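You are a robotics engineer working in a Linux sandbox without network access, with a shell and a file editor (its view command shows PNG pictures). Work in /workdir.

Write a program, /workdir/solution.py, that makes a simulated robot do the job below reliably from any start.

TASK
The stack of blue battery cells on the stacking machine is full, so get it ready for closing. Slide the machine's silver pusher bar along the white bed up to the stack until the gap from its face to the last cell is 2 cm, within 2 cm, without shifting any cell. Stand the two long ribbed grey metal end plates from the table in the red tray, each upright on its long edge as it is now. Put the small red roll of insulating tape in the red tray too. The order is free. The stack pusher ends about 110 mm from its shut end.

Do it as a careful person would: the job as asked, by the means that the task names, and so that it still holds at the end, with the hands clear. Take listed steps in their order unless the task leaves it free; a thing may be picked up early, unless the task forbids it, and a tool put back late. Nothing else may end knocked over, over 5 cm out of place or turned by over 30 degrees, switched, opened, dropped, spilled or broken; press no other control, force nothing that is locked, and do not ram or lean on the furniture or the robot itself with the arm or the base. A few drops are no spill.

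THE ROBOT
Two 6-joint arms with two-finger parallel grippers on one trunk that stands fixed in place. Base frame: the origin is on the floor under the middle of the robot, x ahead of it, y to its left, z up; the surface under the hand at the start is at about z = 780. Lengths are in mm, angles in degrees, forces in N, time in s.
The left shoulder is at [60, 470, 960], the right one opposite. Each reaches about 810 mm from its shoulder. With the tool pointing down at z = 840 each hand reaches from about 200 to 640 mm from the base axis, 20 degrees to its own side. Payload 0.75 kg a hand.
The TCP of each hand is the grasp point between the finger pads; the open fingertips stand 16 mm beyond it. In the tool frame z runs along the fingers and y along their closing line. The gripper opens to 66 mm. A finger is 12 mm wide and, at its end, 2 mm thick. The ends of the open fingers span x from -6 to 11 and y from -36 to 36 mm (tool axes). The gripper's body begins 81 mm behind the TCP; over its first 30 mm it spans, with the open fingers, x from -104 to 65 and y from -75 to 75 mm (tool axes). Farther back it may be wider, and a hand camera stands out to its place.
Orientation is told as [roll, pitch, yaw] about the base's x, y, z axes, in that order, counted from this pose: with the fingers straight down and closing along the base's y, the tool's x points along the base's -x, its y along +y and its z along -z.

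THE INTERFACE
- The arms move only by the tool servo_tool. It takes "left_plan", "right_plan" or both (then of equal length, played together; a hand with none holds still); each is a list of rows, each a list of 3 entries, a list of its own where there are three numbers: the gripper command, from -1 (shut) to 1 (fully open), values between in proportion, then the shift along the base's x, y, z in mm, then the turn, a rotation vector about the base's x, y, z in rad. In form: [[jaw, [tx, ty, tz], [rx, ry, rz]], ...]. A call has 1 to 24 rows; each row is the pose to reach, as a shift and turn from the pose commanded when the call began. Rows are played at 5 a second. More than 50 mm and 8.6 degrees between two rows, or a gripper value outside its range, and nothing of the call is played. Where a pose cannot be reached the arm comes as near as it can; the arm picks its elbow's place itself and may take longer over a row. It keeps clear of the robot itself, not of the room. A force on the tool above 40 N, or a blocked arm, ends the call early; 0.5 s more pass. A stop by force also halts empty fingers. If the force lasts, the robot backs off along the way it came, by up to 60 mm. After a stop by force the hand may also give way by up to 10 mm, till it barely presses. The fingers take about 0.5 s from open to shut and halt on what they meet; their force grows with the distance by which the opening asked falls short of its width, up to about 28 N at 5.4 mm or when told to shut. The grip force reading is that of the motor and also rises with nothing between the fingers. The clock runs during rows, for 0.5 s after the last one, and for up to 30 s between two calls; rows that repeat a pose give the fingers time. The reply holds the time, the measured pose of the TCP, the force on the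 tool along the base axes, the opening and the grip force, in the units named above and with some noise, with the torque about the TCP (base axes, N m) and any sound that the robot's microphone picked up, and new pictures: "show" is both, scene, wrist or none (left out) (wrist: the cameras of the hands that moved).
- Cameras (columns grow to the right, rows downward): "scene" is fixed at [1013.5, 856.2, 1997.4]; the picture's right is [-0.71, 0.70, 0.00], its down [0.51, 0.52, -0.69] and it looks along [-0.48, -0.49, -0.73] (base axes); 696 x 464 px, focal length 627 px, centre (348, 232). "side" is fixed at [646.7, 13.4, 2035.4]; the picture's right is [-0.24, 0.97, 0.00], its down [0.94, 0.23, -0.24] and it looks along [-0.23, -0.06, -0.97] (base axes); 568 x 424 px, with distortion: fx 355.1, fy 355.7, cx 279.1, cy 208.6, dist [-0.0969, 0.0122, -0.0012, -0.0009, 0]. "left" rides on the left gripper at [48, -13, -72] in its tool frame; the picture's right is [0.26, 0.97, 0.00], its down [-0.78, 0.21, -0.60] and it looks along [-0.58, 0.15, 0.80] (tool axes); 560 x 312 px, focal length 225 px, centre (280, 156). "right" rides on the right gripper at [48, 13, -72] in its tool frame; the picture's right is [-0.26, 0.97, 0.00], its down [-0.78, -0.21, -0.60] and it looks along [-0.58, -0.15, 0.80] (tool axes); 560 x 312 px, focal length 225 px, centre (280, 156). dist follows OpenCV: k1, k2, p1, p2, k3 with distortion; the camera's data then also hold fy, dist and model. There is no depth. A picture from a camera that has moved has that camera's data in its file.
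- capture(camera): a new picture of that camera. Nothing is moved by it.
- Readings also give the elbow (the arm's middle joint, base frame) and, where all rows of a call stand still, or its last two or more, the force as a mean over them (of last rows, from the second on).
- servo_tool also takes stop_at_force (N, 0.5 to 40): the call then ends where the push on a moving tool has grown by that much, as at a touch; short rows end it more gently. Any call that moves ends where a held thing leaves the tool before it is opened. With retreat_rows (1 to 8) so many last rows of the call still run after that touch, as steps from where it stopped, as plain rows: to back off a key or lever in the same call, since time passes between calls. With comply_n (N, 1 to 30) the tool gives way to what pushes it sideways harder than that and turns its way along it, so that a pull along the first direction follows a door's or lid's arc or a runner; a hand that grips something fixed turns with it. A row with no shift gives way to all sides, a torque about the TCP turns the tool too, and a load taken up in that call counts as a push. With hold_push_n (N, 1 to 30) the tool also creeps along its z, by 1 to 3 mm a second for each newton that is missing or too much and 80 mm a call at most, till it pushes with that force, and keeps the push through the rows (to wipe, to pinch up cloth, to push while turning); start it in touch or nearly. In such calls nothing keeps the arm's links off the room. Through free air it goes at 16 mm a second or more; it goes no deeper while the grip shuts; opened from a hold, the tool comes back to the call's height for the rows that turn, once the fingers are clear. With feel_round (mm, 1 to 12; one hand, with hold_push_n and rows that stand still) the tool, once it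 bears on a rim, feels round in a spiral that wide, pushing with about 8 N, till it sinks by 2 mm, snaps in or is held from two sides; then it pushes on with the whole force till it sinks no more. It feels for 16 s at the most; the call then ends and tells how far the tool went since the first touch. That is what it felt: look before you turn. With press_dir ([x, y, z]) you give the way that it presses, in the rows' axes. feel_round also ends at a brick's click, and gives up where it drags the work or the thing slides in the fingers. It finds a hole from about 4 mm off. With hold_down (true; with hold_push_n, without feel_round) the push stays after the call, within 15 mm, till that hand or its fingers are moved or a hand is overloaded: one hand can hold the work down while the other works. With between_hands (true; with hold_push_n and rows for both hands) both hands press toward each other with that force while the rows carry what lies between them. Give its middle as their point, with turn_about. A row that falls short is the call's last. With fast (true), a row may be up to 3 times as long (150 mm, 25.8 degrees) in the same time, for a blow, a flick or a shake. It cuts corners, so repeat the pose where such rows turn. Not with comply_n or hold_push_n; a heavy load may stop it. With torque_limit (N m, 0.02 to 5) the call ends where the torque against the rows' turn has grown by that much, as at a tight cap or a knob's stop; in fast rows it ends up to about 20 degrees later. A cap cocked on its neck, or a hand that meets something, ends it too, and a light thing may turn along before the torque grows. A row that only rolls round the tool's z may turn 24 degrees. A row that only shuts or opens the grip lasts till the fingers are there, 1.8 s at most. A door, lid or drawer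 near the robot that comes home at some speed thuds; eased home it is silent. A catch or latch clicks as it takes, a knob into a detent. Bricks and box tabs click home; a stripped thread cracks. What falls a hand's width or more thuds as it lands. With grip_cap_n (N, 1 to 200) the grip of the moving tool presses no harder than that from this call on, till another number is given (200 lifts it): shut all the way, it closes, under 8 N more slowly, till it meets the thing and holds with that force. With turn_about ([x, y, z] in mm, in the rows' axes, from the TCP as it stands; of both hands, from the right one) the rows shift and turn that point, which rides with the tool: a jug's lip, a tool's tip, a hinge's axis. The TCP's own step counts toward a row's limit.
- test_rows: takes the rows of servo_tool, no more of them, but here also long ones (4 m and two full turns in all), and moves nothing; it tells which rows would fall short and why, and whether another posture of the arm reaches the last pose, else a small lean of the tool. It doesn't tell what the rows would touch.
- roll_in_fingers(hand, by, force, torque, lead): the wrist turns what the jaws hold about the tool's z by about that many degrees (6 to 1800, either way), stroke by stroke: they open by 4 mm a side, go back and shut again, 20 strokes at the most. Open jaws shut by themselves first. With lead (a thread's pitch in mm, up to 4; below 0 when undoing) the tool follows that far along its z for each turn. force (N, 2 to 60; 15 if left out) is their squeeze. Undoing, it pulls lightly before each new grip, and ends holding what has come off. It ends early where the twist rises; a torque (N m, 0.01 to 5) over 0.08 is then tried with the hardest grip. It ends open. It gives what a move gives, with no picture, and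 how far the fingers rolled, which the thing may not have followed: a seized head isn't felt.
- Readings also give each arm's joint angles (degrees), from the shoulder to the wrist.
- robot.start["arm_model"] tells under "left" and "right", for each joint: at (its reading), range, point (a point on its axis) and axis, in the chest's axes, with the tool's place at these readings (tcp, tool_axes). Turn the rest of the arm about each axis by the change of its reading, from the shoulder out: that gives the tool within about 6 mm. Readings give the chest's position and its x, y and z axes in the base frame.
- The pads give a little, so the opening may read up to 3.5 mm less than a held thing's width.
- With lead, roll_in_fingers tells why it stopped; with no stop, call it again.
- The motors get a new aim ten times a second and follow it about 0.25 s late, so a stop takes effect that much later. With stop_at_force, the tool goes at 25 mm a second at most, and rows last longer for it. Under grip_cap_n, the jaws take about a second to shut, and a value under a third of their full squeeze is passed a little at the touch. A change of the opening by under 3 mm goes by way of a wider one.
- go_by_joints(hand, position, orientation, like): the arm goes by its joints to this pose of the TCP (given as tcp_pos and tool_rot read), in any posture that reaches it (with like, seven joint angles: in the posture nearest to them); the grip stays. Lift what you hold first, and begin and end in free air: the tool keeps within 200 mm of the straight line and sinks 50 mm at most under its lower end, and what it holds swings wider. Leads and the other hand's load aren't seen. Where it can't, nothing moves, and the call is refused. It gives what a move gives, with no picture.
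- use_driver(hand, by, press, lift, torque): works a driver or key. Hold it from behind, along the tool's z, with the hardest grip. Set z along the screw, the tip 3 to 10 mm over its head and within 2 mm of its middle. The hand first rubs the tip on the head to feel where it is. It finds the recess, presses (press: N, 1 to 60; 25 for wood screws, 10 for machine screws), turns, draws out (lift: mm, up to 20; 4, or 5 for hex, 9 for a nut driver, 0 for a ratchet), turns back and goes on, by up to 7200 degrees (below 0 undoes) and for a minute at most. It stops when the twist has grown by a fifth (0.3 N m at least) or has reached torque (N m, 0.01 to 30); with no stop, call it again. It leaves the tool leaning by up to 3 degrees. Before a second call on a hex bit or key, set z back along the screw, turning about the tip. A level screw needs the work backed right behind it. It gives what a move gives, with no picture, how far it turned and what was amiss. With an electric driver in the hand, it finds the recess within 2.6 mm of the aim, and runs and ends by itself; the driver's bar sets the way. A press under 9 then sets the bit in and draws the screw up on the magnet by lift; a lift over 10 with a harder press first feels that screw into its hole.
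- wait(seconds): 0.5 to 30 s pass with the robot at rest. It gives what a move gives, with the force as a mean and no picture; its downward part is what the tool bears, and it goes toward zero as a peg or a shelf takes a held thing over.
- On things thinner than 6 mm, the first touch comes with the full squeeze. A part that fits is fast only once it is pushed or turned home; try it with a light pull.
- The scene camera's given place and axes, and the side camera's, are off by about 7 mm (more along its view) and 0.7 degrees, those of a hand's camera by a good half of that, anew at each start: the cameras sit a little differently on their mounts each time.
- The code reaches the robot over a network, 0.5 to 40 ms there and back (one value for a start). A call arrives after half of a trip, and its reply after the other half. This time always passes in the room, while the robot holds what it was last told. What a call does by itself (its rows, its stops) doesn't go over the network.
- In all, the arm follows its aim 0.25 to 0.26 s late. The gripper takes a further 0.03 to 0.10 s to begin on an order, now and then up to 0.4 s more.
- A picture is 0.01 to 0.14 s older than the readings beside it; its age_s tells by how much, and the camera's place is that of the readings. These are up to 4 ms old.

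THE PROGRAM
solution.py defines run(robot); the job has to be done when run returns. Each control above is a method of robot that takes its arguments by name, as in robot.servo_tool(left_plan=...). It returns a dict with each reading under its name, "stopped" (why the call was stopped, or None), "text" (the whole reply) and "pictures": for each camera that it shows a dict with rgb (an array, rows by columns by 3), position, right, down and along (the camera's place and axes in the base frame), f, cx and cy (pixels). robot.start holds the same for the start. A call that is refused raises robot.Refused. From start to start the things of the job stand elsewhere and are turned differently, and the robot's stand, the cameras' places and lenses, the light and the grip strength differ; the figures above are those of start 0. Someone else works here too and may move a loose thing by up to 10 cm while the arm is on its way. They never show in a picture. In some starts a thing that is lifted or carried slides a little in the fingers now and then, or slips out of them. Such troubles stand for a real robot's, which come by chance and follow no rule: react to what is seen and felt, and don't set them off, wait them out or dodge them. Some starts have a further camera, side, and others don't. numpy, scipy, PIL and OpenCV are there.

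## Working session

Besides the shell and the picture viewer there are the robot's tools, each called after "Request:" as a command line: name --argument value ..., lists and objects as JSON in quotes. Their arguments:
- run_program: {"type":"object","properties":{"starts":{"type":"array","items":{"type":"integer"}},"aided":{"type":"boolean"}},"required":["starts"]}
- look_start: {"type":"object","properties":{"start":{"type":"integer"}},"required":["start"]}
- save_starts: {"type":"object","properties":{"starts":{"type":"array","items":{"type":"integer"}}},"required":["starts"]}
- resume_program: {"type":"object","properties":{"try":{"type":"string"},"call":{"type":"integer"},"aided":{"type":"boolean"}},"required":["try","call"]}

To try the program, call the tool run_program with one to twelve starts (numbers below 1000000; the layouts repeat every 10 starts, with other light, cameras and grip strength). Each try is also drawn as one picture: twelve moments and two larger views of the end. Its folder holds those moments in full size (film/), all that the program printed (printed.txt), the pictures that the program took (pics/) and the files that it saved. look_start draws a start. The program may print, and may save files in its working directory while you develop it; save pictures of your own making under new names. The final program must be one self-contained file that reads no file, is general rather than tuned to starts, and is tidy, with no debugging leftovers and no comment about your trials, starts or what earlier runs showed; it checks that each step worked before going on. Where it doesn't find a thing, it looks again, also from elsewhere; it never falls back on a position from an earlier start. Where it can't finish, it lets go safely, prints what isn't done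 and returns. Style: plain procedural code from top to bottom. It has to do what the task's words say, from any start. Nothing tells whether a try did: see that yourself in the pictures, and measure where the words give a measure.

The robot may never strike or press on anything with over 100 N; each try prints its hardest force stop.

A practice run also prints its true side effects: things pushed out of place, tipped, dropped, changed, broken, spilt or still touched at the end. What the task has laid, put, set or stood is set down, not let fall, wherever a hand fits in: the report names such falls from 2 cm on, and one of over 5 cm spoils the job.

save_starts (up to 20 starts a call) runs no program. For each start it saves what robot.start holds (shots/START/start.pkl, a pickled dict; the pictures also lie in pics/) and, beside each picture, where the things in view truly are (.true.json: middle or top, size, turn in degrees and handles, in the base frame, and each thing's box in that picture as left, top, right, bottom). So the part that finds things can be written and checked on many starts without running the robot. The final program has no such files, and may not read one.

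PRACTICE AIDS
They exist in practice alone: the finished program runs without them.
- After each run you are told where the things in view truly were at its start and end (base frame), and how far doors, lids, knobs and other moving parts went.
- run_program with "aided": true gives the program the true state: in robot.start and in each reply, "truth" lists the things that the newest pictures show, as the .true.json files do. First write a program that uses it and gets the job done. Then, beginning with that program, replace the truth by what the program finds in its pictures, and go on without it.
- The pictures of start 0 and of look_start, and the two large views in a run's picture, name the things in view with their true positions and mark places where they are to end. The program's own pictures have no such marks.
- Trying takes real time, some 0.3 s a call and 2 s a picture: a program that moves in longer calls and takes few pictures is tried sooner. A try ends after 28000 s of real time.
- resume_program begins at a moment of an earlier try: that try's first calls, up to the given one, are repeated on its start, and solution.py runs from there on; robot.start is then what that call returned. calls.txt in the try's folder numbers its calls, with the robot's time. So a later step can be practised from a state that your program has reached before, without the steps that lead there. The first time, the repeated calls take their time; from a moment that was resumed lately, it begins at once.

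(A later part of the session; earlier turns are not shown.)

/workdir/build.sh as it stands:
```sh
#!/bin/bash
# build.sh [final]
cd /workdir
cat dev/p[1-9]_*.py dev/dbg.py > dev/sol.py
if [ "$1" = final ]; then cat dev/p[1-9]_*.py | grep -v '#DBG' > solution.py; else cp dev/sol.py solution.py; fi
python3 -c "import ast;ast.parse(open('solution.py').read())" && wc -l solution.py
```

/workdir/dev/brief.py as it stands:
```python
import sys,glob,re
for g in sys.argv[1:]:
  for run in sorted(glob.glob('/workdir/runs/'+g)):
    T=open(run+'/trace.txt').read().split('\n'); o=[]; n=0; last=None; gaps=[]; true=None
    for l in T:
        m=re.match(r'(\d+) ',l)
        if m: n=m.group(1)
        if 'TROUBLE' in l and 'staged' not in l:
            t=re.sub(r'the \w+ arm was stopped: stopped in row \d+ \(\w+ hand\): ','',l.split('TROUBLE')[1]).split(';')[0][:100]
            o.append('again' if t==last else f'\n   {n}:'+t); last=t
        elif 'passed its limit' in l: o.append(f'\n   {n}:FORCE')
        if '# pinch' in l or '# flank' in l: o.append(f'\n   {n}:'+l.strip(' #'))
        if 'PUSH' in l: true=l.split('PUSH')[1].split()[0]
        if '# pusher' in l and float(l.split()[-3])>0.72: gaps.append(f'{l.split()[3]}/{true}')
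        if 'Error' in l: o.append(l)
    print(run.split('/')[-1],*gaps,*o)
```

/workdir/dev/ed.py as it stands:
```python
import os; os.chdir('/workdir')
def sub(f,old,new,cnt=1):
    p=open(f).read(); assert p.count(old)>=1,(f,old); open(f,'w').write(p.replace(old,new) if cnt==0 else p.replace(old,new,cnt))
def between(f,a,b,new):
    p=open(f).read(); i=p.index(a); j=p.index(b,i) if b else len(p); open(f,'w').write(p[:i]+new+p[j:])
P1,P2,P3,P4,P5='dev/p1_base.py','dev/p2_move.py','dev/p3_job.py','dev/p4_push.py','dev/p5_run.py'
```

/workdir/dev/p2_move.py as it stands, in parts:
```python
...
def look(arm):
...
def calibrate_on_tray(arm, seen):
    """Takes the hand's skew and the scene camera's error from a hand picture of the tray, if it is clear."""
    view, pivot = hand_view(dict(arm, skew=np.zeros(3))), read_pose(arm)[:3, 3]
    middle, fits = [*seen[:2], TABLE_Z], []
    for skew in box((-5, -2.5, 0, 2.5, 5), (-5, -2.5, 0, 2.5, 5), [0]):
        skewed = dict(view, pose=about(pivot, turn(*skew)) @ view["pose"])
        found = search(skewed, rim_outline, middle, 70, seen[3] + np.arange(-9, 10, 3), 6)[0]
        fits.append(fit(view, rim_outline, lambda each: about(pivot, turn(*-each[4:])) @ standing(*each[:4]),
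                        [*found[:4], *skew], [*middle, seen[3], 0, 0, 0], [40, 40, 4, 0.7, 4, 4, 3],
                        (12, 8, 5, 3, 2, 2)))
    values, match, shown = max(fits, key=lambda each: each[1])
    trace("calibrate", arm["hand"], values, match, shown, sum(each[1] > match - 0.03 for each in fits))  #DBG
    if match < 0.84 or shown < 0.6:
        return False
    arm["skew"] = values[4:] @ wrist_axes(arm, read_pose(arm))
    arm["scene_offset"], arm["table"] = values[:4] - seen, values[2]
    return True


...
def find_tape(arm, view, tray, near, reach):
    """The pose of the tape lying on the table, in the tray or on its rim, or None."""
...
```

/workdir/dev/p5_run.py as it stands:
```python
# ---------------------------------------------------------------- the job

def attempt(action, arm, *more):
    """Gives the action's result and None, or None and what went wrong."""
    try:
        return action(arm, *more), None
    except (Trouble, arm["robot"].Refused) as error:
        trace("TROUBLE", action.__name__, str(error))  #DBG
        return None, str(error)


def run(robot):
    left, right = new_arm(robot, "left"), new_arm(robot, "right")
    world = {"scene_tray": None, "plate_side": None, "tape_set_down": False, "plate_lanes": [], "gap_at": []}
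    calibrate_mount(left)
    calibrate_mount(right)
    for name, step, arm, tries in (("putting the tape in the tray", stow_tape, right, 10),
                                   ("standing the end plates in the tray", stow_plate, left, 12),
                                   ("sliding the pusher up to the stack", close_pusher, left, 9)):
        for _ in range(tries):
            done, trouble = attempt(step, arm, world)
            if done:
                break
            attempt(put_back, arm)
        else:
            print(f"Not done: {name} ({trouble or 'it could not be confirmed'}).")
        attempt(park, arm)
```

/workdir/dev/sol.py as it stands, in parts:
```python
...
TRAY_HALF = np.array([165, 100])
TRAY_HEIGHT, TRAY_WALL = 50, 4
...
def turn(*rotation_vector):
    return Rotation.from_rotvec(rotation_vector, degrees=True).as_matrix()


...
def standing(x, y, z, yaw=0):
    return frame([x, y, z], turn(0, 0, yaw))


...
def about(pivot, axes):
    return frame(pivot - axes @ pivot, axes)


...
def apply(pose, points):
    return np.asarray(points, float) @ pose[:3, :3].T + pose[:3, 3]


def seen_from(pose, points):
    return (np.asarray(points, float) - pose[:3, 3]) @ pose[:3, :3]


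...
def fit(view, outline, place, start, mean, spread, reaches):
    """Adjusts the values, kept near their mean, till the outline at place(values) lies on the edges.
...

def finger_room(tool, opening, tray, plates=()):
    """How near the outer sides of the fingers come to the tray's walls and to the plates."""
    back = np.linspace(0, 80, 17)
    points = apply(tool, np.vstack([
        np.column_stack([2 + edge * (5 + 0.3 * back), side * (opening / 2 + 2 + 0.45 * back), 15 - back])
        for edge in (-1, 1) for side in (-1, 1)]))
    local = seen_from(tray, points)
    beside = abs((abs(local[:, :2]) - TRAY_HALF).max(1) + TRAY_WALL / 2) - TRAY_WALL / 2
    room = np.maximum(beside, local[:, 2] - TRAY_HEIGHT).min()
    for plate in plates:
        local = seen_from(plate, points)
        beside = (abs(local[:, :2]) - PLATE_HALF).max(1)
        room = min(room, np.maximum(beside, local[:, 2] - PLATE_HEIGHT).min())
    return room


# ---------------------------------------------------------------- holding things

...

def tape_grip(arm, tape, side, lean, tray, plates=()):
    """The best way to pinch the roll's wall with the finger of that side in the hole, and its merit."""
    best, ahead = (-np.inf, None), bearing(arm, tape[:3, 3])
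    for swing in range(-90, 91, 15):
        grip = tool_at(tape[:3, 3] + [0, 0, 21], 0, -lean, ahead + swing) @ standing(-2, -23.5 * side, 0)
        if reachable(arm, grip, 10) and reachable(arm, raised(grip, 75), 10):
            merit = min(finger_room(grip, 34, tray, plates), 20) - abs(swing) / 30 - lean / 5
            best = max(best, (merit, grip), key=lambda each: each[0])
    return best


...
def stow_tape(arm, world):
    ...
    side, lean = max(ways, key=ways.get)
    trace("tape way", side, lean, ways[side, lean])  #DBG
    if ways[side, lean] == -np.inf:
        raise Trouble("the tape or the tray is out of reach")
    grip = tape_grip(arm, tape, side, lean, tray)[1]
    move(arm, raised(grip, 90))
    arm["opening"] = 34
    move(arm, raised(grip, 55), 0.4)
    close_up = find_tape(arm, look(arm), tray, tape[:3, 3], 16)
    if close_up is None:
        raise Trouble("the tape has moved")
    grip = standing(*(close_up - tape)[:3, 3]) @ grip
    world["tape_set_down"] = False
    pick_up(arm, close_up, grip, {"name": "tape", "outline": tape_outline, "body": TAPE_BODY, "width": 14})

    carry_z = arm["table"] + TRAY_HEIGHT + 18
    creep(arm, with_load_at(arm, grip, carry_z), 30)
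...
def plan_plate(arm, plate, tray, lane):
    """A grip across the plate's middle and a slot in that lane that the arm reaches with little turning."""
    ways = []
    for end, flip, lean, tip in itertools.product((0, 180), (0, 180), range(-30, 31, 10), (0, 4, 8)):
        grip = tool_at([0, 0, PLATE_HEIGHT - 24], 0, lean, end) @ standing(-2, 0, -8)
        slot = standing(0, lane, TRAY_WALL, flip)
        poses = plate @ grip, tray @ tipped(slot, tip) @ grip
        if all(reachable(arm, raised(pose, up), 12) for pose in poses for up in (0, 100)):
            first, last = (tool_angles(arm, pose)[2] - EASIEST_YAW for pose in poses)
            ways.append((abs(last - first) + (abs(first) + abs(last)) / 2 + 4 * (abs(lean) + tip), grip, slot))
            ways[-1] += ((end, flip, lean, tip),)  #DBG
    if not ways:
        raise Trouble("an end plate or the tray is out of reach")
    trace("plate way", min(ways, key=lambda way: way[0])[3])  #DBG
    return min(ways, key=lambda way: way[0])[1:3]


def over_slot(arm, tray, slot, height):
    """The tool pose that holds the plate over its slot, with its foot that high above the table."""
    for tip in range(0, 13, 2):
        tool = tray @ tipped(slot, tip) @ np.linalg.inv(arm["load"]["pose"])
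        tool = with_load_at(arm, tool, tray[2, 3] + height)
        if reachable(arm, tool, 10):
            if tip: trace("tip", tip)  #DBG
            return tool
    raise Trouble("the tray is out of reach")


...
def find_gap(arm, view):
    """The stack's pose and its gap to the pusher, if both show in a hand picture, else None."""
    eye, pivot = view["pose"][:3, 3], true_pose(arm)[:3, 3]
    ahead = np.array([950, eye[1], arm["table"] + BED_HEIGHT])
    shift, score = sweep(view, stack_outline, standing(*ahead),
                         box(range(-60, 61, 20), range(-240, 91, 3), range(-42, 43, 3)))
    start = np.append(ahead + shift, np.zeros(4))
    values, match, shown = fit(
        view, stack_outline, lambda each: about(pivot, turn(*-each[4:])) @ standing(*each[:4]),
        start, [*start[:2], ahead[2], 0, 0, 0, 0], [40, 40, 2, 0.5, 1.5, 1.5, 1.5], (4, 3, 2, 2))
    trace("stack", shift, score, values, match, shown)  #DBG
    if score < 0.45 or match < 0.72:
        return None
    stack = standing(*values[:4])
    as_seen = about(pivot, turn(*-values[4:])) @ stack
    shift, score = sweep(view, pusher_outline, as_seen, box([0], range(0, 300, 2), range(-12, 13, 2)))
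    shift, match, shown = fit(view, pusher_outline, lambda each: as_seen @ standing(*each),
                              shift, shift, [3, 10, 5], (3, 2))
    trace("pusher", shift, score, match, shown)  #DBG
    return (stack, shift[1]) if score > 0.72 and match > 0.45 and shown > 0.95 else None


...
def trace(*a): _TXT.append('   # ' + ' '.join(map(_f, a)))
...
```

```bash
cd /workdir/dev; cat > e.py <<'EOF'
from ed import *
between(P2,'        fits.append(fit(view, rim_outline','    values, match, shown = max(fits','''        values, match, shown = fit(
            view, rim_outline, lambda each: about(pivot, turn(*-each[4:])) @ standing(*each[:4]),
            [*found[:4], *skew], [*middle, seen[3], 0, 0, 0], [40, 40, 4, 0.7, 4, 4, 3], (12, 8, 5, 3, 2, 2))
        # Only a much clearer match may overrule what an earlier picture gave.
        disagrees = arm["scene_offset"] is not None and abs(values[:4] - seen - arm["scene_offset"]).max() > 15
        fits.append((values, match - 0.1 * disagrees, shown))
''')
sub(P3,'find_tape(arm, look(arm), tray, tape[:3, 3], 16)','find_tape(arm, look(arm), tray, tape[:3, 3], 24)')
between(P3,'def finger_room','# ---------------------------------------------------------------- holding things','''def finger_room(tool, opening, tray):
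    """How near the outer sides of the fingers come to the tray's walls."""
    back = np.linspace(0, 80, 17)
    points = apply(tool, np.vstack([
        np.column_stack([2 + edge * (5 + 0.3 * back), side * (opening / 2 + 2 + 0.45 * back), 15 - back])
        for edge in (-1, 1) for side in (-1, 1)]))
    local = seen_from(tray, points)
    beside = abs((abs(local[:, :2]) - TRAY_HALF).max(1) + TRAY_WALL / 2) - TRAY_WALL / 2
    return np.maximum(beside, local[:, 2] - TRAY_HEIGHT).min()


''')
sub(P3,'def tape_grip(arm, tape, side, lean, tray, plates=()):','def tape_grip(arm, tape, side, lean, tray):')
sub(P3,'finger_room(grip, 34, tray, plates)','finger_room(grip, 34, tray)')
# move finger_room into the tape section
p=open(P3).read(); i=p.index('def finger_room'); j=p.index('# ---------------------------------------------------------------- holding things')
fr=p[i:j]; p=p[j:].replace('def tape_grip(',fr+'def tape_grip(',1); open(P3,'w').write(p)
between(P3,'            ways[-1] += ','    if not ways:','')
between(P3,'    trace("plate way"','\n\ndef over_slot','    return min(ways, key=lambda way: way[0])[1:]\n')
EOF
python3 e.py; cd ..; ./build.sh; n=$(grep -n '# pusher' runs/029_start714/trace.txt | head -1 | cut -d: -f1); sed -n "$((n-3)),$((n+45))p" runs/029_start714/trace.txt | cut -c1-150
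```

```text
1146 solution.py
231 l t240 d[210 -250 -5.0] p[495.8 180.9 1090.5] r[0.60 -19.2 -15.2] F[-18  14 -10] o65.8
232 l t241 d[0 0 0] p[496 180.7 1090.7] r[0.50 -19.3 -15.2] F[-14  10  -8] o65.8 PIC TRUE plate [410.0, 184.0, 820.0] 87.0 0 PUSH -150.0
   # stack [20.0 -54.0 -18.0] 0.79 [949.6 134.9 874.5 -0.03 0.18 -0.89 0.19] 0.97 1.00
   # pusher [-0.04 148.0 3.9] 0.91 0.86 0.91
233 l t244 d[40 60 0] p[535.1 238.9 1091.6] r[0.60 -19.3 -15.2] F[-21  12 -12] o65.8
234 l t245 d[0 0 0] p[535.9 239.1 1092.0] r[0.50 -19.3 -15.2] F[-21  10 -11] o65.8 PIC TRUE plate [413.0, 239.0, 820.0] 87.0 0 PUSH -150.0
   # stack [20.0 -117.0 -21.0] 0.67 [946.6 130.1 874.4 0.02 -0.11 -0.75 -0.17] 0.99 0.80
   # pusher [0.28 149.7 3.2] 0.99 0.79 1.00
235 l t249 d[115 119 -69.0] p[651.9 355.7 1027.5] r[0.60 -44.6 -0.70] F[ 4 -2  8] o65.8
236 l t250 d[18 3 -18.0] p[666.2 361.1 1002.4] r[0.80 -44 -0.60] F[-21   4  -4] o65.8
237 l t251 d[3 -2 -10.0] p[670.3 360.1 993.1] r[0.70 -44.1 -0.60] F[-19   5  -1] o65.8
238 l t252 d[-1 -1 -19.0] p[672.6 358.7 980.7] r[0.50 -44.9 -0.20] F[ 5 -1  7] o65.8
239 l t254 d[-3 0 -24.0] p[670.2 359.1 956.4] r[0.50 -44.9 -0.30] F[ 5 -1  6] o65.8
240 l t259 d[0 0 0] p[669.5 359.2 951.8] r[1 -44.4 -1.1] F[-6  1  2] o5.1
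241 l t261 d[0 0 0] p[669.4 358.7 951.7] r[0.70 -44.3 -0.80] F[-4  1 -2] o11.0
242 l t262 d[-2 -12 0] p[668.9 356.1 952.4] r[1 -44.6 -0.80] F[2 5 2] o11.8
243 l t262 d[-3 -12 0] p[668.7 355.7 952.2] r[1.4 -44.6 -1.3] F[6 7 4] o11.8
244 l t263 d[-3 -12 0] p[668.5 355.2 952.2] r[1.9 -44.7 -1.7] F[ 8 11  4] o12.6
245 l t264 d[-3 -12 0] p[666 345.9 951.4] r[2.3 -44.3 -3.1] F[ 0 14  1] o12.9
246 l t265 d[-3 -12 0] p[663.3 334.9 951.2] r[2.1 -44.3 -3.9] F[-7 18 -1] o13.0
247 l t266 d[-4 -12 0] p[660.7 322.9 950.8] r[2 -44.2 -5.0] F[-3 15  2] o13.0
248 l t267 d[-4 -12 0] p[657.3 309.4 951.0] r[1.8 -44.3 -6.0] F[ 3 15  1] o13.0
249 l t268 d[-4 -12 0] p[654 298.3 950.7] r[2.1 -44.3 -7.3] F[ 5 14  3] o13.0
250 l t269 d[-2 -6 0] p[652.3 292.2 950.4] r[2.1 -44.2 -8.1] F[10 11  1] o12.9
251 l t270 d[-1 -3 0] p[650.9 287.7 950.5] r[1.9 -44.2 -8.2] F[ 3 14  3] o13.0
252 l t270 d[-1 -3 0] p[649.9 285.5 950.4] r[2 -44.2 -8.5] F[-1 15  2] o13.0
253 l t272 d[12 36 0] p[650.3 285.9 950.1] r[1.1 -44.2 -7.8] F[-4  0  2] o10.9
254 l t273 d[0 0 0] p[650.4 286 950.2] r[1.1 -44.2 -7.8] F[-4  1 -2] o15.1
255 l t275 d[-15 0 80.0] p[637.6 286.6 1005.1] r[1.7 -42.1 -7.7] F[ -1   2 -10] o15.1
256 l t277 d[-139 -101 60.0] p[499.2 185.9 1087.1] r[1 -19.3 -15.5] F[-14  11 -13] o66.1
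257 l t278 d[0 0 0] p[498.1 185.6 1087.9] r[1 -19.1 -15.5] F[-14  11 -11] o66.1 PIC TRUE plate [410.0, 184.0, 820.0] 87.0 0 PUSH -77.6
   # stack [0.00 -54.0 -9.0] 0.77 [948.7 134.5 874.7 -0.01 0.40 -0.90 0.09] 0.97 0.99
   # pusher [0.08 76.5 4.4] 0.98 0.85 1.00
258 l t282 d[159 105 -68.0] p[655 287.9 1028.0] r[0.60 -44.8 -0.50] F[ 4 -2  7] o66.1
259 l t283 d[19 2 -18.0] p[673 292.5 1002.3] r[1.1 -44.2 -0.70] F[-22   7  -4] o66.1
260 l t284 d[1 -2 -10.0] p[676.6 291.1 998.5] r[0.80 -44.8 -0.50] F[-2  0  4] o66.1
261 l t286 d[-2 -1 -24.0] p[675.4 290.1 975.8] r[0.70 -45 -0.40] F[ 6 -1  7] o66.1
262 l t287 d[-1 0 -19.0] p[673.4 290.4 956.5] r[0.80 -45 -0.40] F[ 6 -1  6] o66.1
263 l t292 d[0 0 0] p[672.2 287.7 952.3] r[1.1 -44.5 -1.1] F[-4  1  4] o4.9
264 l t294 d[0 0 0] p[672.2 287.7 952.4] r[1.2 -44.5 -1.2] F[-7  3 -2] o10.9
265 l t294 d[-4 -12 0] p[670.9 284.7 952.4] r[1.1 -44.4 -1.1] F[-8  7  1] o11.4
266 l t295 d[-4 -12 0] p[670.8 284.4 952.5] r[1.6 -44.5 -1.7] F[-2  8  4] o11.9
267 l t296 d[-4 -12 0] p[670.5 283.8 952.5] r[2.3 -44.6 -2.3] F[ 5 10  4] o12.9
268 l t297 d[-4 -12 0] p[669.3 279.2 952.7] r[2.4 -44.7 -2.8] F[ 2 15  3] o13.1
269 l t298 d[-5 -12 0] p[667.5 273.4 952.4] r[2.8 -44.7 -3.9] F[-4 19  3] o13.2
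270 l t299 d[-5 -12 0] p[667.4 273.1 952.3] r[2.7 -44.6 -3.8] F[ 2 22  2] o12.9
271 l t300 d[5 0 0] p[667.4 268.9 952.3] r[2.5 -44.3 -3.9] F[-19  28  -1] o13.2
272 l t301 d[5 0 0] p[668.1 256.9 951.9] r[2.5 -44.2 -5.1] F[-22  25   0] o13.1
273 l t302 d[-5 -12 0] p[668.1 255.9 951.8] r[2.6 -44.2 -5.1] F[-13  26   2] o13.2
```

Request:
run_program --starts '[1000,1011,1022,1033,1044,1055,1066,1077,1088,1099]' --aided false

```text
start 1000: the program ran to its end; ended at 262 s after 238 calls; force stops 0; side effects: none; picture: runs/030_start1000/film.png
truly, at the start (base frame, mm): stack pusher middle [788.0, 301.0, 899.0], slid to -150.0 (shut 90.0, open -500.0); ribbed end plate middle [274.0, 424.0, 816.0], turned 6.0 degrees; reject tray middle [395.0, 106.0, 805.0], turned 172.0 degrees; ribbed end plate middle [353.0, 400.0, 816.0], turned 0.0 degrees; insulating tape middle [390.0, -147.0, 789.0], turned 17.0 degrees; busbar middle [425.0, 563.0, 787.0], turned -87.0 degrees; busbar middle [473.0, 563.0, 787.0], turned -91.0 degrees; busbar middle [425.0, 619.0, 787.0], turned -93.0 degrees; busbar tray middle [450.0, 620.0, 790.0], turned -90.0 degrees; busbar middle [473.0, 619.0, 787.0], turned -94.0 degrees; busbar middle [425.0, 675.0, 787.0], turned -94.0 degrees; busbar middle [473.0, 675.0, 787.0], turned -89.0 degrees; stack press button middle [560.0, -485.0, 832.0], slid to -0.0 (shut 0.0, open 5.0); pusher back button middle [560.0, -430.0, 832.0], slid to -0.0 (shut 0.0, open 5.0); cell call button middle [560.0, -540.0, 832.0], slid to -0.0 (shut 0.0, open 5.0); clamp switch middle [560.0, -608.0, 838.0], turned to -45.0 degrees (shut -45.0, open 45.0)
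truly, at the end (base frame, mm): stack pusher middle [788.0, 164.0, 899.0], slid to -12.9 (shut 90.0, open -500.0); ribbed end plate middle [403.0, 170.0, 820.0], turned 79.0 degrees; reject tray middle [395.0, 106.0, 805.0], turned 172.0 degrees; ribbed end plate middle [394.0, 115.0, 820.0], turned 79.0 degrees; insulating tape middle [287.0, 70.0, 793.0], turned 52.0 degrees; busbar middle [425.0, 563.0, 787.0], turned -87.0 degrees; pusher back button middle [560.0, -430.0, 832.0], slid to -0.0 (shut 0.0, open 5.0); busbar middle [473.0, 563.0, 787.0], turned -91.0 degrees; stack press button middle [560.0, -485.0, 832.0], slid to -0.0 (shut 0.0, open 5.0); busbar middle [425.0, 619.0, 787.0], turned -93.0 degrees; cell call button middle [560.0, -540.0, 832.0], slid to -0.0 (shut 0.0, open 5.0); busbar tray middle [450.0, 620.0, 790.0], turned -90.0 degrees; busbar middle [473.0, 619.0, 787.0], turned -94.0 degrees; clamp switch middle [560.0, -608.0, 838.0], turned to -45.0 degrees (shut -45.0, open 45.0); busbar middle [425.0, 675.0, 787.0], turned -94.0 degrees; busbar middle [473.0, 675.0, 787.0], turned -89.0 degrees
truly, parts that move: stack pusher slides from 90 (shut) to -500 (open) mm: -150 at the start, -150 to -12.9 on the way, -12.9 at the end; stack press button slides from 0 (shut) to 5 (open) mm: -0 at the start, -0 to -0 on the way, -0 at the end; pusher back button slides from 0 (shut) to 5 (open) mm: -0 at the start, -0 to -0 on the way, -0 at the end; cell call button slides from 0 (shut) to 5 (open) mm: -0 at the start, -0 to -0 on the way, -0 at the end; clamp switch turns from -45 (shut) to 45 (open) degrees: -45 at the start, -45 to -45 on the way, -45 at the end; middle cupboard left door turns from 0 (shut) to 110 (open) degrees: 0 at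 the start, 0 to 0 on the way, 0 at the end; hold-down clamp slides from 0 (shut) to 10 (open) mm: -0 at the start, -0 to -0 on the way, -0 at the end

start 1011: the program ran to its end; ended at 252 s after 226 calls; force stops 0; side effects: none; picture: runs/030_start1011/film.png
truly, at the start (base frame, mm): stack pusher middle [788.0, 301.0, 899.0], slid to -150.0 (shut 90.0, open -500.0); ribbed end plate middle [283.0, 400.0, 816.0], turned 0.0 degrees; reject tray middle [345.0, 70.0, 805.0], turned -90.0 degrees; ribbed end plate middle [353.0, 400.0, 816.0], turned 0.0 degrees; insulating tape middle [364.0, -160.0, 789.0], turned -127.0 degrees; stack press button middle [560.0, -485.0, 832.0], slid to -0.0 (shut 0.0, open 5.0); pusher back button middle [560.0, -430.0, 832.0], slid to -0.0 (shut 0.0, open 5.0); cell call button middle [560.0, -540.0, 832.0], slid to -0.0 (shut 0.0, open 5.0); clamp switch middle [560.0, -608.0, 838.0], turned to -45.0 degrees (shut -45.0, open 45.0)
truly, at the end (base frame, mm): stack pusher middle [788.0, 171.0, 899.0], slid to -19.6 (shut 90.0, open -500.0); ribbed end plate middle [278.0, 71.0, 820.0], turned -2.0 degrees; reject tray middle [345.0, 70.0, 805.0], turned -90.0 degrees; ribbed end plate middle [333.0, 73.0, 820.0], turned -2.0 degrees; insulating tape middle [400.0, 18.0, 793.0], turned -179.0 degrees; busbar middle [425.0, 563.0, 787.0], turned -87.0 degrees; pusher back button middle [560.0, -430.0, 832.0], slid to -0.0 (shut 0.0, open 5.0); stack press button middle [560.0, -485.0, 832.0], slid to -0.0 (shut 0.0, open 5.0); busbar middle [473.0, 563.0, 787.0], turned -91.0 degrees; busbar middle [425.0, 619.0, 787.0], turned -93.0 degrees; cell call button middle [560.0, -540.0,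 832.0], slid to -0.0 (shut 0.0, open 5.0); busbar tray middle [450.0, 620.0, 790.0], turned -90.0 degrees; busbar middle [473.0, 619.0, 787.0], turned -94.0 degrees; clamp switch middle [560.0, -608.0, 838.0], turned to -45.0 degrees (shut -45.0, open 45.0); busbar middle [425.0, 675.0, 787.0], turned -94.0 degrees; busbar middle [473.0, 675.0, 787.0], turned -89.0 degrees
truly, parts that move: stack pusher slides from 90 (shut) to -500 (open) mm: -150 at the start, -150 to -19.6 on the way, -19.6 at the end; stack press button slides from 0 (shut) to 5 (open) mm: -0 at the start, -0 to -0 on the way, -0 at the end; pusher back button slides from 0 (shut) to 5 (open) mm: -0 at the start, -0 to -0 on the way, -0 at the end; cell call button slides from 0 (shut) to 5 (open) mm: -0 at the start, -0 to -0 on the way, -0 at the end; clamp switch turns from -45 (shut) to 45 (open) degrees: -45 at the start, -45 to -45 on the way, -45 at the end; hold-down clamp slides from 0 (shut) to 10 (open) mm: -0 at the start, -0 to -0 on the way, -0 at the end

start 1022: the program ran to its end; ended at 317 s after 300 calls; force stops 0; side effects: none; picture: runs/030_start1022/film.png
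truly, at the start (base frame, mm): stack pusher middle [788.0, 301.0, 899.0], slid to -150.0 (shut 90.0, open -500.0); ribbed end plate middle [283.0, 400.0, 816.0], turned 0.0 degrees; reject tray middle [345.0, 70.0, 805.0], turned -90.0 degrees; ribbed end plate middle [336.0, 416.0, 816.0], turned 174.0 degrees; insulating tape middle [355.0, -207.0, 789.0], turned 117.0 degrees; stack press button middle [560.0, -485.0, 832.0], slid to -0.0 (shut 0.0, open 5.0); pusher back button middle [560.0, -430.0, 832.0], slid to -0.0 (shut 0.0, open 5.0); cell call button middle [560.0, -540.0, 832.0], slid to -0.0 (shut 0.0, open 5.0); clamp switch middle [560.0, -608.0, 838.0], turned to -45.0 degrees (shut -45.0, open 45.0)
truly, at the end (base frame, mm): stack pusher middle [788.0, 172.0, 899.0], slid to -21.2 (shut 90.0, open -500.0); ribbed end plate middle [276.0, 69.0, 820.0], turned -1.0 degrees; reject tray middle [345.0, 69.0, 805.0], turned -90.0 degrees; ribbed end plate middle [331.0, 69.0, 820.0], turned 179.0 degrees; insulating tape middle [399.0, -34.0, 793.0], turned 158.0 degrees; busbar middle [425.0, 563.0, 787.0], turned -87.0 degrees; pusher back button middle [560.0, -430.0, 832.0], slid to -0.0 (shut 0.0, open 5.0); stack press button middle [560.0, -485.0, 832.0], slid to -0.0 (shut 0.0, open 5.0); busbar middle [473.0, 563.0, 787.0], turned -91.0 degrees; busbar middle [425.0, 619.0, 787.0], turned -93.0 degrees; cell call button middle [560.0, -540.0, 832.0], slid to -0.0 (shut 0.0, open 5.0); busbar tray middle [450.0, 620.0, 790.0], turned -90.0 degrees; busbar middle [473.0, 619.0, 787.0], turned -94.0 degrees; clamp switch middle [560.0, -608.0, 838.0], turned to -45.0 degrees (shut -45.0, open 45.0); busbar middle [425.0, 675.0, 787.0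], turned -94.0 degrees; busbar middle [473.0, 675.0, 787.0], turned -89.0 degrees
truly, parts that move: stack pusher slides from 90 (shut) to -500 (open) mm: -150 at the start, -150 to -21.2 on the way, -21.2 at the end; stack press button slides from 0 (shut) to 5 (open) mm: -0 at the start, -0 to -0 on the way, -0 at the end; pusher back button slides from 0 (shut) to 5 (open) mm: -0 at the start, -0 to -0 on the way, -0 at the end; cell call button slides from 0 (shut) to 5 (open) mm: -0 at the start, -0 to -0 on the way, -0 at the end; clamp switch turns from -45 (shut) to 45 (open) degrees: -45 at the start, -45 to -45 on the way, -45 at the end; hold-down clamp slides from 0 (shut) to 10 (open) mm: -0 at the start, -0 to -0 on the way, -0 at the end

start 1033: the program ran to its end; ended at 253 s after 218 calls; force stops 1, the hardest at 40 N; side effects: none; picture: runs/030_start1033/film.png
truly, at the start (base frame, mm): stack pusher middle [788.0, 301.0, 899.0], slid to -150.0 (shut 90.0, open -500.0); ribbed end plate middle [283.0, 400.0, 816.0], turned 0.0 degrees; reject tray middle [393.0, 94.0, 805.0], turned -171.0 degrees; ribbed end plate middle [441.0, 383.0, 816.0], turned -140.0 degrees; insulating tape middle [361.0, -123.0, 789.0], turned -130.0 degrees; stack press button middle [560.0, -485.0, 832.0], slid to -0.0 (shut 0.0, open 5.0); pusher back button middle [560.0, -430.0, 832.0], slid to -0.0 (shut 0.0, open 5.0); cell call button middle [560.0, -540.0, 832.0], slid to -0.0 (shut 0.0, open 5.0); clamp switch middle [560.0, -608.0, 838.0], turned to -45.0 degrees (shut -45.0, open 45.0)
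truly, at the end (base frame, mm): stack pusher middle [788.0, 171.0, 899.0], slid to -19.7 (shut 90.0, open -500.0); ribbed end plate middle [379.0, 163.0, 820.0], turned 98.0 degrees; reject tray middle [393.0, 94.0, 805.0], turned -172.0 degrees; ribbed end plate middle [388.0, 104.0, 820.0], turned -82.0 degrees; insulating tape middle [300.0, 32.0, 793.0], turned -83.0 degrees; busbar middle [425.0, 563.0, 787.0], turned -87.0 degrees; pusher back button middle [560.0, -430.0, 832.0], slid to -0.0 (shut 0.0, open 5.0); busbar middle [473.0, 563.0, 787.0], turned -91.0 degrees; stack press button middle [560.0, -485.0, 832.0], slid to -0.0 (shut 0.0, open 5.0); busbar middle [425.0, 619.0, 787.0], turned -93.0 degrees; busbar tray middle [450.0, 620.0, 790.0], turned -90.0 degrees; cell call button middle [560.0, -540.0, 832.0], slid to -0.0 (shut 0.0, open 5.0); busbar middle [473.0, 619.0, 787.0], turned -94.0 degrees; busbar middle [425.0, 675.0, 787.0], turned -94.0 degrees; clamp switch middle [560.0, -608.0, 838.0], turned to -45.0 degrees (shut -45.0, open 45.0); busbar middle [473.0, 675.0, 787.0], turned -89.0 degrees
truly, parts that move: stack pusher slides from 90 (shut) to -500 (open) mm: -150 at the start, -150.2 to -19.7 on the way, -19.7 at the end; stack press button slides from 0 (shut) to 5 (open) mm: -0 at the start, -0 to -0 on the way, -0 at the end; pusher back button slides from 0 (shut) to 5 (open) mm: -0 at the start, -0 to -0 on the way, -0 at the end; cell call button slides from 0 (shut) to 5 (open) mm: -0 at the start, -0 to -0 on the way, -0 at the end; clamp switch turns from -45 (shut) to 45 (open) degrees: -45 at the start, -45 to -45 on the way, -45 at the end; middle cupboard left door turns from 0 (shut) to 110 (open) degrees: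 0 at the start, 0 to 0 on the way, 0 at the end; hold-down clamp slides from 0 (shut) to 10 (open) mm: -0 at the start, -0 to -0 on the way, -0 at the end

start 1044: the program ran to its end; ended at 260 s after 238 calls; force stops 0; side effects: none; picture: runs/030_start1044/film.png
truly, at the start (base frame, mm): stack pusher middle [788.0, 351.0, 899.0], slid to -150.0 (shut 90.0, open -500.0); ribbed end plate middle [311.0, 429.0, 816.0], turned -7.0 degrees; reject tray middle [412.0, 111.0, 805.0], turned -7.0 degrees; ribbed end plate middle [383.0, 394.0, 816.0], turned 5.0 degrees; insulating tape middle [337.0, -216.0, 789.0], turned 175.0 degrees; main switch middle [325.0, -757.0, 852.0], turned to 0.0 degrees (shut -90.0, open 0.0); cell call button middle [560.0, -490.0, 832.0], slid to -0.0 (shut 0.0, open 5.0); stack press button middle [560.0, -435.0, 832.0], slid to -0.0 (shut 0.0, open 5.0); clamp switch middle [560.0, -558.0, 838.0], turned to -45.0 degrees (shut -45.0, open 45.0); pusher back button middle [560.0, -380.0, 832.0], slid to -0.0 (shut 0.0, open 5.0)
truly, at the end (base frame, mm): stack pusher middle [788.0, 221.0, 899.0], slid to -19.7 (shut 90.0, open -500.0); ribbed end plate middle [419.0, 184.0, 820.0], turned 83.0 degrees; reject tray middle [412.0, 113.0, 805.0], turned -7.0 degrees; ribbed end plate middle [413.0, 127.0, 820.0], turned 83.0 degrees; insulating tape middle [351.0, 69.0, 793.0], turned -156.0 degrees; stack press button middle [560.0, -435.0, 832.0], slid to -0.0 (shut 0.0, open 5.0); cell call button middle [560.0, -490.0, 832.0], slid to -0.0 (shut 0.0, open 5.0); pusher back button middle [560.0, -380.0, 832.0], slid to -0.0 (shut 0.0, open 5.0); busbar middle [425.0, 613.0, 787.0], turned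 -87.0 degrees; clamp switch middle [560.0, -558.0, 838.0], turned to -45.0 degrees (shut -45.0, open 45.0); main switch middle [325.0, -757.0, 852.0], turned to 0.0 degrees (shut -90.0, open 0.0); busbar middle [473.0, 613.0, 787.0], turned -91.0 degrees; busbar middle [425.0, 669.0, 787.0], turned -93.0 degrees; busbar tray middle [450.0, 670.0, 790.0], turned -90.0 degrees; busbar middle [473.0, 669.0, 787.0], turned -94.0 degrees
truly, parts that move: stack pusher slides from 90 (shut) to -500 (open) mm: -150 at the start, -150.1 to -19.7 on the way, -19.7 at the end; main switch turns from -90 (shut) to 0 (open) degrees: 0 at the start, 0 to 0 on the way, 0 at the end; cell call button slides from 0 (shut) to 5 (open) mm: -0 at the start, -0 to -0 on the way, -0 at the end; stack press button slides from 0 (shut) to 5 (open) mm: -0 at the start, -0 to -0 on the way, -0 at the end; clamp switch turns from -45 (shut) to 45 (open) degrees: -45 at the start, -45 to -45 on the way, -45 at the end; pusher back button slides from 0 (shut) to 5 (open) mm: -0 at the start, -0 to -0 on the way, -0 at the end

start 1055: the program ran to its end; ended at 264 s after 231 calls; force stops 0; side effects: none; picture: runs/030_start1055/film.png
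truly, at the start (base frame, mm): stack pusher middle [788.0, 351.0, 899.0], slid to -150.0 (shut 90.0, open -500.0); ribbed end plate middle [283.0, 450.0, 816.0], turned 0.0 degrees; reject tray middle [417.0, 54.0, 805.0], turned -5.0 degrees; ribbed end plate middle [353.0, 450.0, 816.0], turned 0.0 degrees; insulating tape middle [331.0, -140.0, 789.0], turned -1.0 degrees; cell call button middle [560.0, -490.0, 832.0], slid to -0.0 (shut 0.0, open 5.0); stack press button middle [560.0, -435.0, 832.0], slid to -0.0 (shut 0.0, open 5.0); main switch middle [325.0, -757.0, 852.0], turned to 0.0 degrees (shut -90.0, open 0.0); clamp switch middle [560.0, -558.0, 838.0], turned to -45.0 degrees (shut -45.0, open 45.0); busbar middle [425.0, 613.0, 787.0], turned -87.0 degrees; pusher back button middle [560.0, -380.0, 832.0], slid to -0.0 (shut 0.0, open 5.0); busbar middle [473.0, 613.0, 787.0], turned -91.0 degrees
truly, at the end (base frame, mm): stack pusher middle [788.0, 221.0, 899.0], slid to -19.5 (shut 90.0, open -500.0); ribbed end plate middle [425.0, 121.0, 820.0], turned 86.0 degrees; reject tray middle [417.0, 54.0, 805.0], turned -5.0 degrees; ribbed end plate middle [419.0, 64.0, 820.0], turned 86.0 degrees; insulating tape middle [313.0, 10.0, 793.0], turned 36.0 degrees; stack press button middle [560.0, -435.0, 832.0], slid to -0.0 (shut 0.0, open 5.0); cell call button middle [560.0, -490.0, 832.0], slid to -0.0 (shut 0.0, open 5.0); pusher back button middle [560.0, -380.0, 832.0], slid to -0.0 (shut 0.0, open 5.0); busbar middle [425.0, 613.0, 787.0], turned -87.0 degrees; clamp switch middle [560.0, -558.0, 838.0], turned to -45.0 degrees (shut -45.0, open 45.0); main switch middle [325.0, -757.0, 852.0], turned to 0.0 degrees (shut -90.0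, open 0.0); busbar middle [473.0, 613.0, 787.0], turned -91.0 degrees; busbar middle [425.0, 669.0, 787.0], turned -93.0 degrees; busbar tray middle [450.0, 670.0, 790.0], turned -90.0 degrees; busbar middle [473.0, 669.0, 787.0], turned -94.0 degrees
truly, parts that move: stack pusher slides from 90 (shut) to -500 (open) mm: -150 at the start, -150.2 to -19.5 on the way, -19.5 at the end; cell call button slides from 0 (shut) to 5 (open) mm: -0 at the start, -0 to -0 on the way, -0 at the end; stack press button slides from 0 (shut) to 5 (open) mm: -0 at the start, -0 to -0 on the way, -0 at the end; main switch turns from -90 (shut) to 0 (open) degrees: 0 at the start, 0 to 0 on the way, 0 at the end; clamp switch turns from -45 (shut) to 45 (open) degrees: -45 at the start, -45 to -45 on the way, -45 at the end; pusher back button slides from 0 (shut) to 5 (open) mm: -0 at the start, -0 to -0 on the way, -0 at the end; middle cupboard left door turns from 0 (shut) to 110 (open) degrees: 0 at the start, 0 to 0 on the way, 0 at the end; hold-down clamp slides from 0 (shut) to 10 (open) mm: -0 at the start, -0 to -0 on the way, -0 at the end

start 1066: the program ran to its end; ended at 251 s after 226 calls; force stops 0; side effects: none; picture: runs/030_start1066/film.png
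truly, at the start (base frame, mm): stack pusher middle [788.0, 301.0, 899.0], slid to -150.0 (shut 90.0, open -500.0); ribbed end plate middle [274.0, 456.0, 816.0], turned -4.0 degrees; reject tray middle [371.0, 45.0, 805.0], turned 173.0 degrees; ribbed end plate middle [353.0, 410.0, 816.0], turned 1.0 degrees; insulating tape middle [333.0, -157.0, 789.0], turned 129.0 degrees; stack press button middle [560.0, -485.0, 832.0], slid to -0.0 (shut 0.0, open 5.0); pusher back button middle [560.0, -430.0, 832.0], slid to -0.0 (shut 0.0, open 5.0); cell call button middle [560.0, -540.0, 832.0], slid to -0.0 (shut 0.0, open 5.0); busbar middle [425.0, 563.0, 787.0], turned -87.0 degrees; clamp switch middle [560.0, -608.0, 838.0], turned to -45.0 degrees (shut -45.0, open 45.0); busbar middle [473.0, 563.0, 787.0], turned -91.0 degrees
truly, at the end (base frame, mm): stack pusher middle [788.0, 170.0, 899.0], slid to -18.5 (shut 90.0, open -500.0); ribbed end plate middle [377.0, 116.0, 820.0], turned 81.0 degrees; reject tray middle [370.0, 47.0, 805.0], turned 173.0 degrees; ribbed end plate middle [370.0, 58.0, 820.0], turned 81.0 degrees; insulating tape middle [271.0, 5.0, 793.0], turned 158.0 degrees; busbar middle [425.0, 563.0, 787.0], turned -87.0 degrees; pusher back button middle [560.0, -430.0, 832.0], slid to -0.0 (shut 0.0, open 5.0); stack press button middle [560.0, -485.0, 832.0], slid to -0.0 (shut 0.0, open 5.0); busbar middle [473.0, 563.0, 787.0], turned -91.0 degrees; busbar middle [425.0, 619.0, 787.0], turned -93.0 degrees; cell call button middle [560.0, -540.0, 832.0], slid to -0.0 (shut 0.0, open 5.0); busbar tray middle [450.0, 620.0, 790.0], turned -90.0 degrees; busbar middle [473.0, 619.0, 787.0], turned -94.0 degrees; clamp switch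 middle [560.0, -608.0, 838.0], turned to -45.0 degrees (shut -45.0, open 45.0); busbar middle [425.0, 675.0, 787.0], turned -94.0 degrees; busbar middle [473.0, 675.0, 787.0], turned -89.0 degrees
truly, parts that move: stack pusher slides from 90 (shut) to -500 (open) mm: -150 at the start, -150 to -18.5 on the way, -18.5 at the end; stack press button slides from 0 (shut) to 5 (open) mm: -0 at the start, -0 to -0 on the way, -0 at the end; pusher back button slides from 0 (shut) to 5 (open) mm: -0 at the start, -0 to -0 on the way, -0 at the end; cell call button slides from 0 (shut) to 5 (open) mm: -0 at the start, -0 to -0 on the way, -0 at the end; clamp switch turns from -45 (shut) to 45 (open) degrees: -45 at the start, -45 to -45 on the way, -45 at the end; middle cupboard left door turns from 0 (shut) to 110 (open) degrees: 0 at the start, 0 to 0 on the way, 0 at the end; hold-down clamp slides from 0 (shut) to 10 (open) mm: -0 at the start, -0 to -0 on the way, -0 at the end

start 1077: the program ran to its end; ended at 257 s after 236 calls; force stops 0; side effects: none; picture: runs/030_start1077/film.png
truly, at the start (base frame, mm): stack pusher middle [788.0, 301.0, 899.0], slid to -150.0 (shut 90.0, open -500.0); ribbed end plate middle [283.0, 400.0, 816.0], turned 0.0 degrees; reject tray middle [400.0, 52.0, 805.0], turned 165.0 degrees; ribbed end plate middle [353.0, 400.0, 816.0], turned 0.0 degrees; insulating tape middle [287.0, -191.0, 789.0], turned 50.0 degrees; stack press button middle [560.0, -485.0, 832.0], slid to -0.0 (shut 0.0, open 5.0); pusher back button middle [560.0, -430.0, 832.0], slid to -0.0 (shut 0.0, open 5.0); cell call button middle [560.0, -540.0, 832.0], slid to -0.0 (shut 0.0, open 5.0); clamp switch middle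 [560.0, -608.0, 838.0], turned to -45.0 degrees (shut -45.0, open 45.0)
truly, at the end (base frame, mm): stack pusher middle [788.0, 171.0, 899.0], slid to -20.4 (shut 90.0, open -500.0); ribbed end plate middle [417.0, 123.0, 820.0], turned 76.0 degrees; reject tray middle [399.0, 55.0, 805.0], turned 165.0 degrees; ribbed end plate middle [400.0, 68.0, 820.0], turned 76.0 degrees; insulating tape middle [294.0, 34.0, 793.0], turned 69.0 degrees; busbar middle [425.0, 563.0, 787.0], turned -87.0 degrees; pusher back button middle [560.0, -430.0, 832.0], slid to -0.0 (shut 0.0, open 5.0); busbar middle [473.0, 563.0, 787.0], turned -91.0 degrees; stack press button middle [560.0, -485.0, 832.0], slid to -0.0 (shut 0.0, open 5.0); busbar middle [425.0, 619.0, 787.0], turned -93.0 degrees; cell call button middle [560.0, -540.0, 832.0], slid to -0.0 (shut 0.0, open 5.0); busbar tray middle [450.0, 620.0, 790.0], turned -90.0 degrees; busbar middle [473.0, 619.0, 787.0], turned -94.0 degrees; clamp switch middle [560.0, -608.0, 838.0], turned to -45.0 degrees (shut -45.0, open 45.0); busbar middle [425.0, 675.0, 787.0], turned -94.0 degrees; busbar middle [473.0, 675.0, 787.0], turned -89.0 degrees
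truly, parts that move: stack pusher slides from 90 (shut) to -500 (open) mm: -150 at the start, -150.3 to -20.4 on the way, -20.4 at the end; stack press button slides from 0 (shut) to 5 (open) mm: -0 at the start, -0 to -0 on the way, -0 at the end; pusher back button slides from 0 (shut) to 5 (open) mm: -0 at the start, -0 to -0 on the way, -0 at the end; cell call button slides from 0 (shut) to 5 (open) mm: -0 at the start, -0 to -0 on the way, -0 at the end; clamp switch turns from -45 (shut) to 45 (open) degrees: -45 at the start, -45 to -45 on the way, -45 at the end; middle cupboard right door turns from 0 (shut) to 110 (open) degrees: 0 at the start, 0 to 0 on the way, 0 at the end; hold-down clamp slides from 0 (shut) to 10 (open) mm: -0 at the start, -0 to -0 on the way, -0 at the end

start 1088: the program ran to its end; ended at 265 s after 234 calls; force stops 0; side effects: none; picture: runs/030_start1088/film.png
truly, at the start (base frame, mm): stack pusher middle [788.0, 301.0, 899.0], slid to -150.0 (shut 90.0, open -500.0); ribbed end plate middle [274.0, 424.0, 816.0], turned 8.0 degrees; reject tray middle [387.0, 65.0, 805.0], turned -156.0 degrees; ribbed end plate middle [353.0, 400.0, 816.0], turned 0.0 degrees; insulating tape middle [265.0, -142.0, 789.0], turned 1.0 degrees; busbar middle [425.0, 563.0, 787.0], turned -87.0 degrees; busbar middle [473.0, 563.0, 787.0], turned -91.0 degrees; busbar middle [425.0, 619.0, 787.0], turned -93.0 degrees; busbar tray middle [450.0, 620.0, 790.0], turned -90.0 degrees; busbar middle [473.0, 619.0, 787.0], turned -94.0 degrees; stack press button middle [560.0, -485.0, 832.0], slid to -0.0 (shut 0.0, open 5.0); pusher back button middle [560.0, -430.0, 832.0], slid to -0.0 (shut 0.0, open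 5.0); cell call button middle [560.0, -540.0, 832.0], slid to -0.0 (shut 0.0, open 5.0); busbar middle [425.0, 675.0, 787.0], turned -94.0 degrees; clamp switch middle [560.0, -608.0, 838.0], turned to -45.0 degrees (shut -45.0, open 45.0); busbar middle [473.0, 675.0, 787.0], turned -89.0 degrees
truly, at the end (base frame, mm): stack pusher middle [788.0, 176.0, 899.0], slid to -24.7 (shut 90.0, open -500.0); ribbed end plate middle [364.0, 122.0, 820.0], turned -64.0 degrees; reject tray middle [387.0, 65.0, 805.0], turned -156.0 degrees; ribbed end plate middle [385.0, 72.0, 820.0], turned -65.0 degrees; insulating tape middle [316.0, -24.0, 793.0], turned -28.0 degrees; busbar middle [425.0, 563.0, 787.0], turned -87.0 degrees; pusher back button middle [560.0, -430.0, 832.0], slid to -0.0 (shut 0.0, open 5.0); stack press button middle [560.0, -485.0, 832.0], slid to -0.0 (shut 0.0, open 5.0); busbar middle [473.0, 563.0, 787.0], turned -91.0 degrees; busbar middle [425.0, 619.0, 787.0], turned -93.0 degrees; cell call button middle [560.0, -540.0, 832.0], slid to -0.0 (shut 0.0, open 5.0); busbar tray middle [450.0, 620.0, 790.0], turned -90.0 degrees; busbar middle [473.0, 619.0, 787.0], turned -94.0 degrees; clamp switch middle [560.0, -608.0, 838.0], turned to -45.0 degrees (shut -45.0, open 45.0); busbar middle [425.0, 675.0, 787.0], turned -94.0 degrees; busbar middle [473.0, 675.0, 787.0], turned -89.0 degrees
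truly, parts that move: stack pusher slides from 90 (shut) to -500 (open) mm: -150 at the start, -150.3 to -24.7 on the way, -24.7 at the end; stack press button slides from 0 (shut) to 5 (open) mm: -0 at the start, -0 to -0 on the way, -0 at the end; pusher back button slides from 0 (shut) to 5 (open) mm: -0 at the start, -0 to -0 on the way, -0 at the end; cell call button slides from 0 (shut) to 5 (open) mm: -0 at the start, -0 to -0 on the way, -0 at the end; clamp switch turns from -45 (shut) to 45 (open) degrees: -45 at the start, -45 to -45 on the way, -45 at the end; middle cupboard right door turns from 0 (shut) to 110 (open) degrees: 0 at the start, 0 to 0 on the way, 0 at the end; middle cupboard left door turns from 0 (shut) to 110 (open) degrees: 0 at the start, 0 to 0 on the way, 0 at the end; hold-down clamp slides from 0 (shut) to 10 (open) mm: -0 at the start, -0 to -0 on the way, -0 at the end

start 1099: the program ran to its end; ended at 256 s after 226 calls; force stops 0; side effects: none; picture: runs/030_start1099/film.png
truly, at the start (base frame, mm): stack pusher middle [788.0, 301.0, 899.0], slid to -150.0 (shut 90.0, open -500.0); ribbed end plate middle [274.0, 387.0, 816.0], turned -177.0 degrees; reject tray middle [404.0, 22.0, 805.0], turned 19.0 degrees; ribbed end plate middle [354.0, 354.0, 816.0], turned -11.0 degrees; insulating tape middle [367.0, -217.0, 789.0], turned 77.0 degrees; stack press button middle [560.0, -485.0, 832.0], slid to -0.0 (shut 0.0, open 5.0); pusher back button middle [560.0, -430.0, 832.0], slid to -0.0 (shut 0.0, open 5.0); cell call button middle [560.0, -540.0, 832.0], slid to -0.0 (shut 0.0, open 5.0); clamp switch middle [560.0, -608.0, 838.0], turned to -45.0 degrees (shut -45.0, open 45.0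)
truly, at the end (base frame, mm): stack pusher middle [788.0, 172.0, 899.0], slid to -20.6 (shut 90.0, open -500.0); ribbed end plate middle [380.0, 84.0, 820.0], turned 108.0 degrees; reject tray middle [403.0, 20.0, 805.0], turned 19.0 degrees; ribbed end plate middle [397.0, 34.0, 820.0], turned -72.0 degrees; insulating tape middle [325.0, -62.0, 793.0], turned 67.0 degrees; busbar middle [425.0, 563.0, 787.0], turned -87.0 degrees; pusher back button middle [560.0, -430.0, 832.0], slid to -0.0 (shut 0.0, open 5.0); stack press button middle [560.0, -485.0, 832.0], slid to -0.0 (shut 0.0, open 5.0); busbar middle [473.0, 563.0, 787.0], turned -91.0 degrees; busbar middle [425.0, 619.0, 787.0], turned -93.0 degrees; cell call button middle [560.0, -540.0, 832.0], slid to -0.0 (shut 0.0, open 5.0); busbar tray middle [450.0, 620.0, 790.0], turned -90.0 degrees; busbar middle [473.0, 619.0, 787.0], turned -94.0 degrees; clamp switch middle [560.0, -608.0, 838.0], turned to -45.0 degrees (shut -45.0, open 45.0); busbar middle [425.0, 675.0, 787.0], turned -94.0 degrees; busbar middle [473.0, 675.0, 787.0], turned -89.0 degrees
truly, parts that move: stack pusher slides from 90 (shut) to -500 (open) mm: -150 at the start, -150 to -20.6 on the way, -20.6 at the end; stack press button slides from 0 (shut) to 5 (open) mm: -0 at the start, -0 to -0 on the way, -0 at the end; pusher back button slides from 0 (shut) to 5 (open) mm: -0 at the start, -0 to -0 on the way, -0 at the end; cell call button slides from 0 (shut) to 5 (open) mm: -0 at the start, -0 to -0 on the way, -0 at the end; clamp switch turns from -45 (shut) to 45 (open) degrees: -45 at the start, -45 to -45 on the way, -45 at the end; middle cupboard left door turns from 0 (shut) to 110 (open) degrees: 0 at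 the start, 0 to 0 on the way, 0 at the end; hold-down clamp slides from 0 (shut) to 10 (open) mm: -0 at the start, -0 to -0 on the way, -0 at the end
```

```bash
cd /workdir/dev; python3 brief.py '030_*'; cat ../runs/030_*/printed.txt; n=$(grep -n 'passed its limit' ../runs/030_start1033/trace.txt | head -1 | cut -d: -f1); sed -n "$((n-6)),$((n+6))p" ../runs/030_start1033/trace.txt | cut -c1-330
```

```text
030_start1000 151.3/None 78.8/None 13.5/None
030_start1011 149.2/None 77.7/None 18.2/None
030_start1022 150.5/None 76.0/None 22.6/None 
   107: stow_plate the end plate does not come down to the tray's floor
030_start1033 152.5/None 80.5/None 20.6/None 
   42:FORCE 
   42: stow_tape the force on the tool passed its limit at 40 N (the readings are from after the stop)
030_start1044 151.0/None 78.3/None 18.5/None
030_start1055 150.8/None 153.4/None 79.9/None 19.3/None
030_start1066 150.2/None 74.6/None 19.8/None
030_start1077 152.0/None 85.5/None 23.5/None
030_start1088 152.6/None 85.0/None 26.9/None
030_start1099 149.3/None 77.1/None 18.6/None
37 r t40 d[2 3 22.0] p[318.5 46.4 830.3] r[-2.7 0.80 95.9] F[-10 -21  -3] o30.4
38 r t41 d[1 -1 12.0] p[317.6 44.8 834.6] r[-2.3 1.4 96.0] F[ -8 -15  -5] o30.4
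39 r t42 d[2 1 19.0] p[319.2 46.6 853.0] r[-2.3 1.4 96.1] F[ -7 -13  -6] o30.4
40 capture {'camera': 'scene'}
   # watch [393.8 83.1 785.1 9.2 0.88] [393.8 83.1 785.1 9.2 0.88]
41 r t44 d[-4 -6 46.0] p[317.5 43.4 909.8] r[-1.4 2.2 96.0] F[-12 -23  -6] o30.4
42 r t45 d[-120 42 48.0] p[309 45.5 905.7] r[-0.90 1 88.4] F[-16 -33  -5] o66.0 !stopped in row 3 (right hand): the force on the tool passed its limit at 40 N (the readings are from after the stop); the commanded pose is now the measured one
   # TROUBLE stow_tape the right arm was stopped: stopped in row 3 (right hand): the force on the tool passed its limit at 40 N (the readings are from after the stop); the commanded pose is now the measured one
43 capture {'camera': 'scene'}
   # watch [393.8 83.1 785.1 9.2 0.91] [393.8 83.1 785.1 9.2 0.91]
44 r t46 d[-0 0 16.0] p[309.3 45.4 920.1] r[-0.90 1.2 88.4] F[-15 -31  -6] o66.0
45 r t49 d[-110 43 48.0] p[202.6 87.7 969.9] r[-0.90 -23.9 11.1] F[ -3 -32  -7] o66.0
46 r t49 d[0 0 0] p[202.8 88 970.2] r[-0.90 -24 11.0] F[ -2 -33  -7] o66.0 PIC
```

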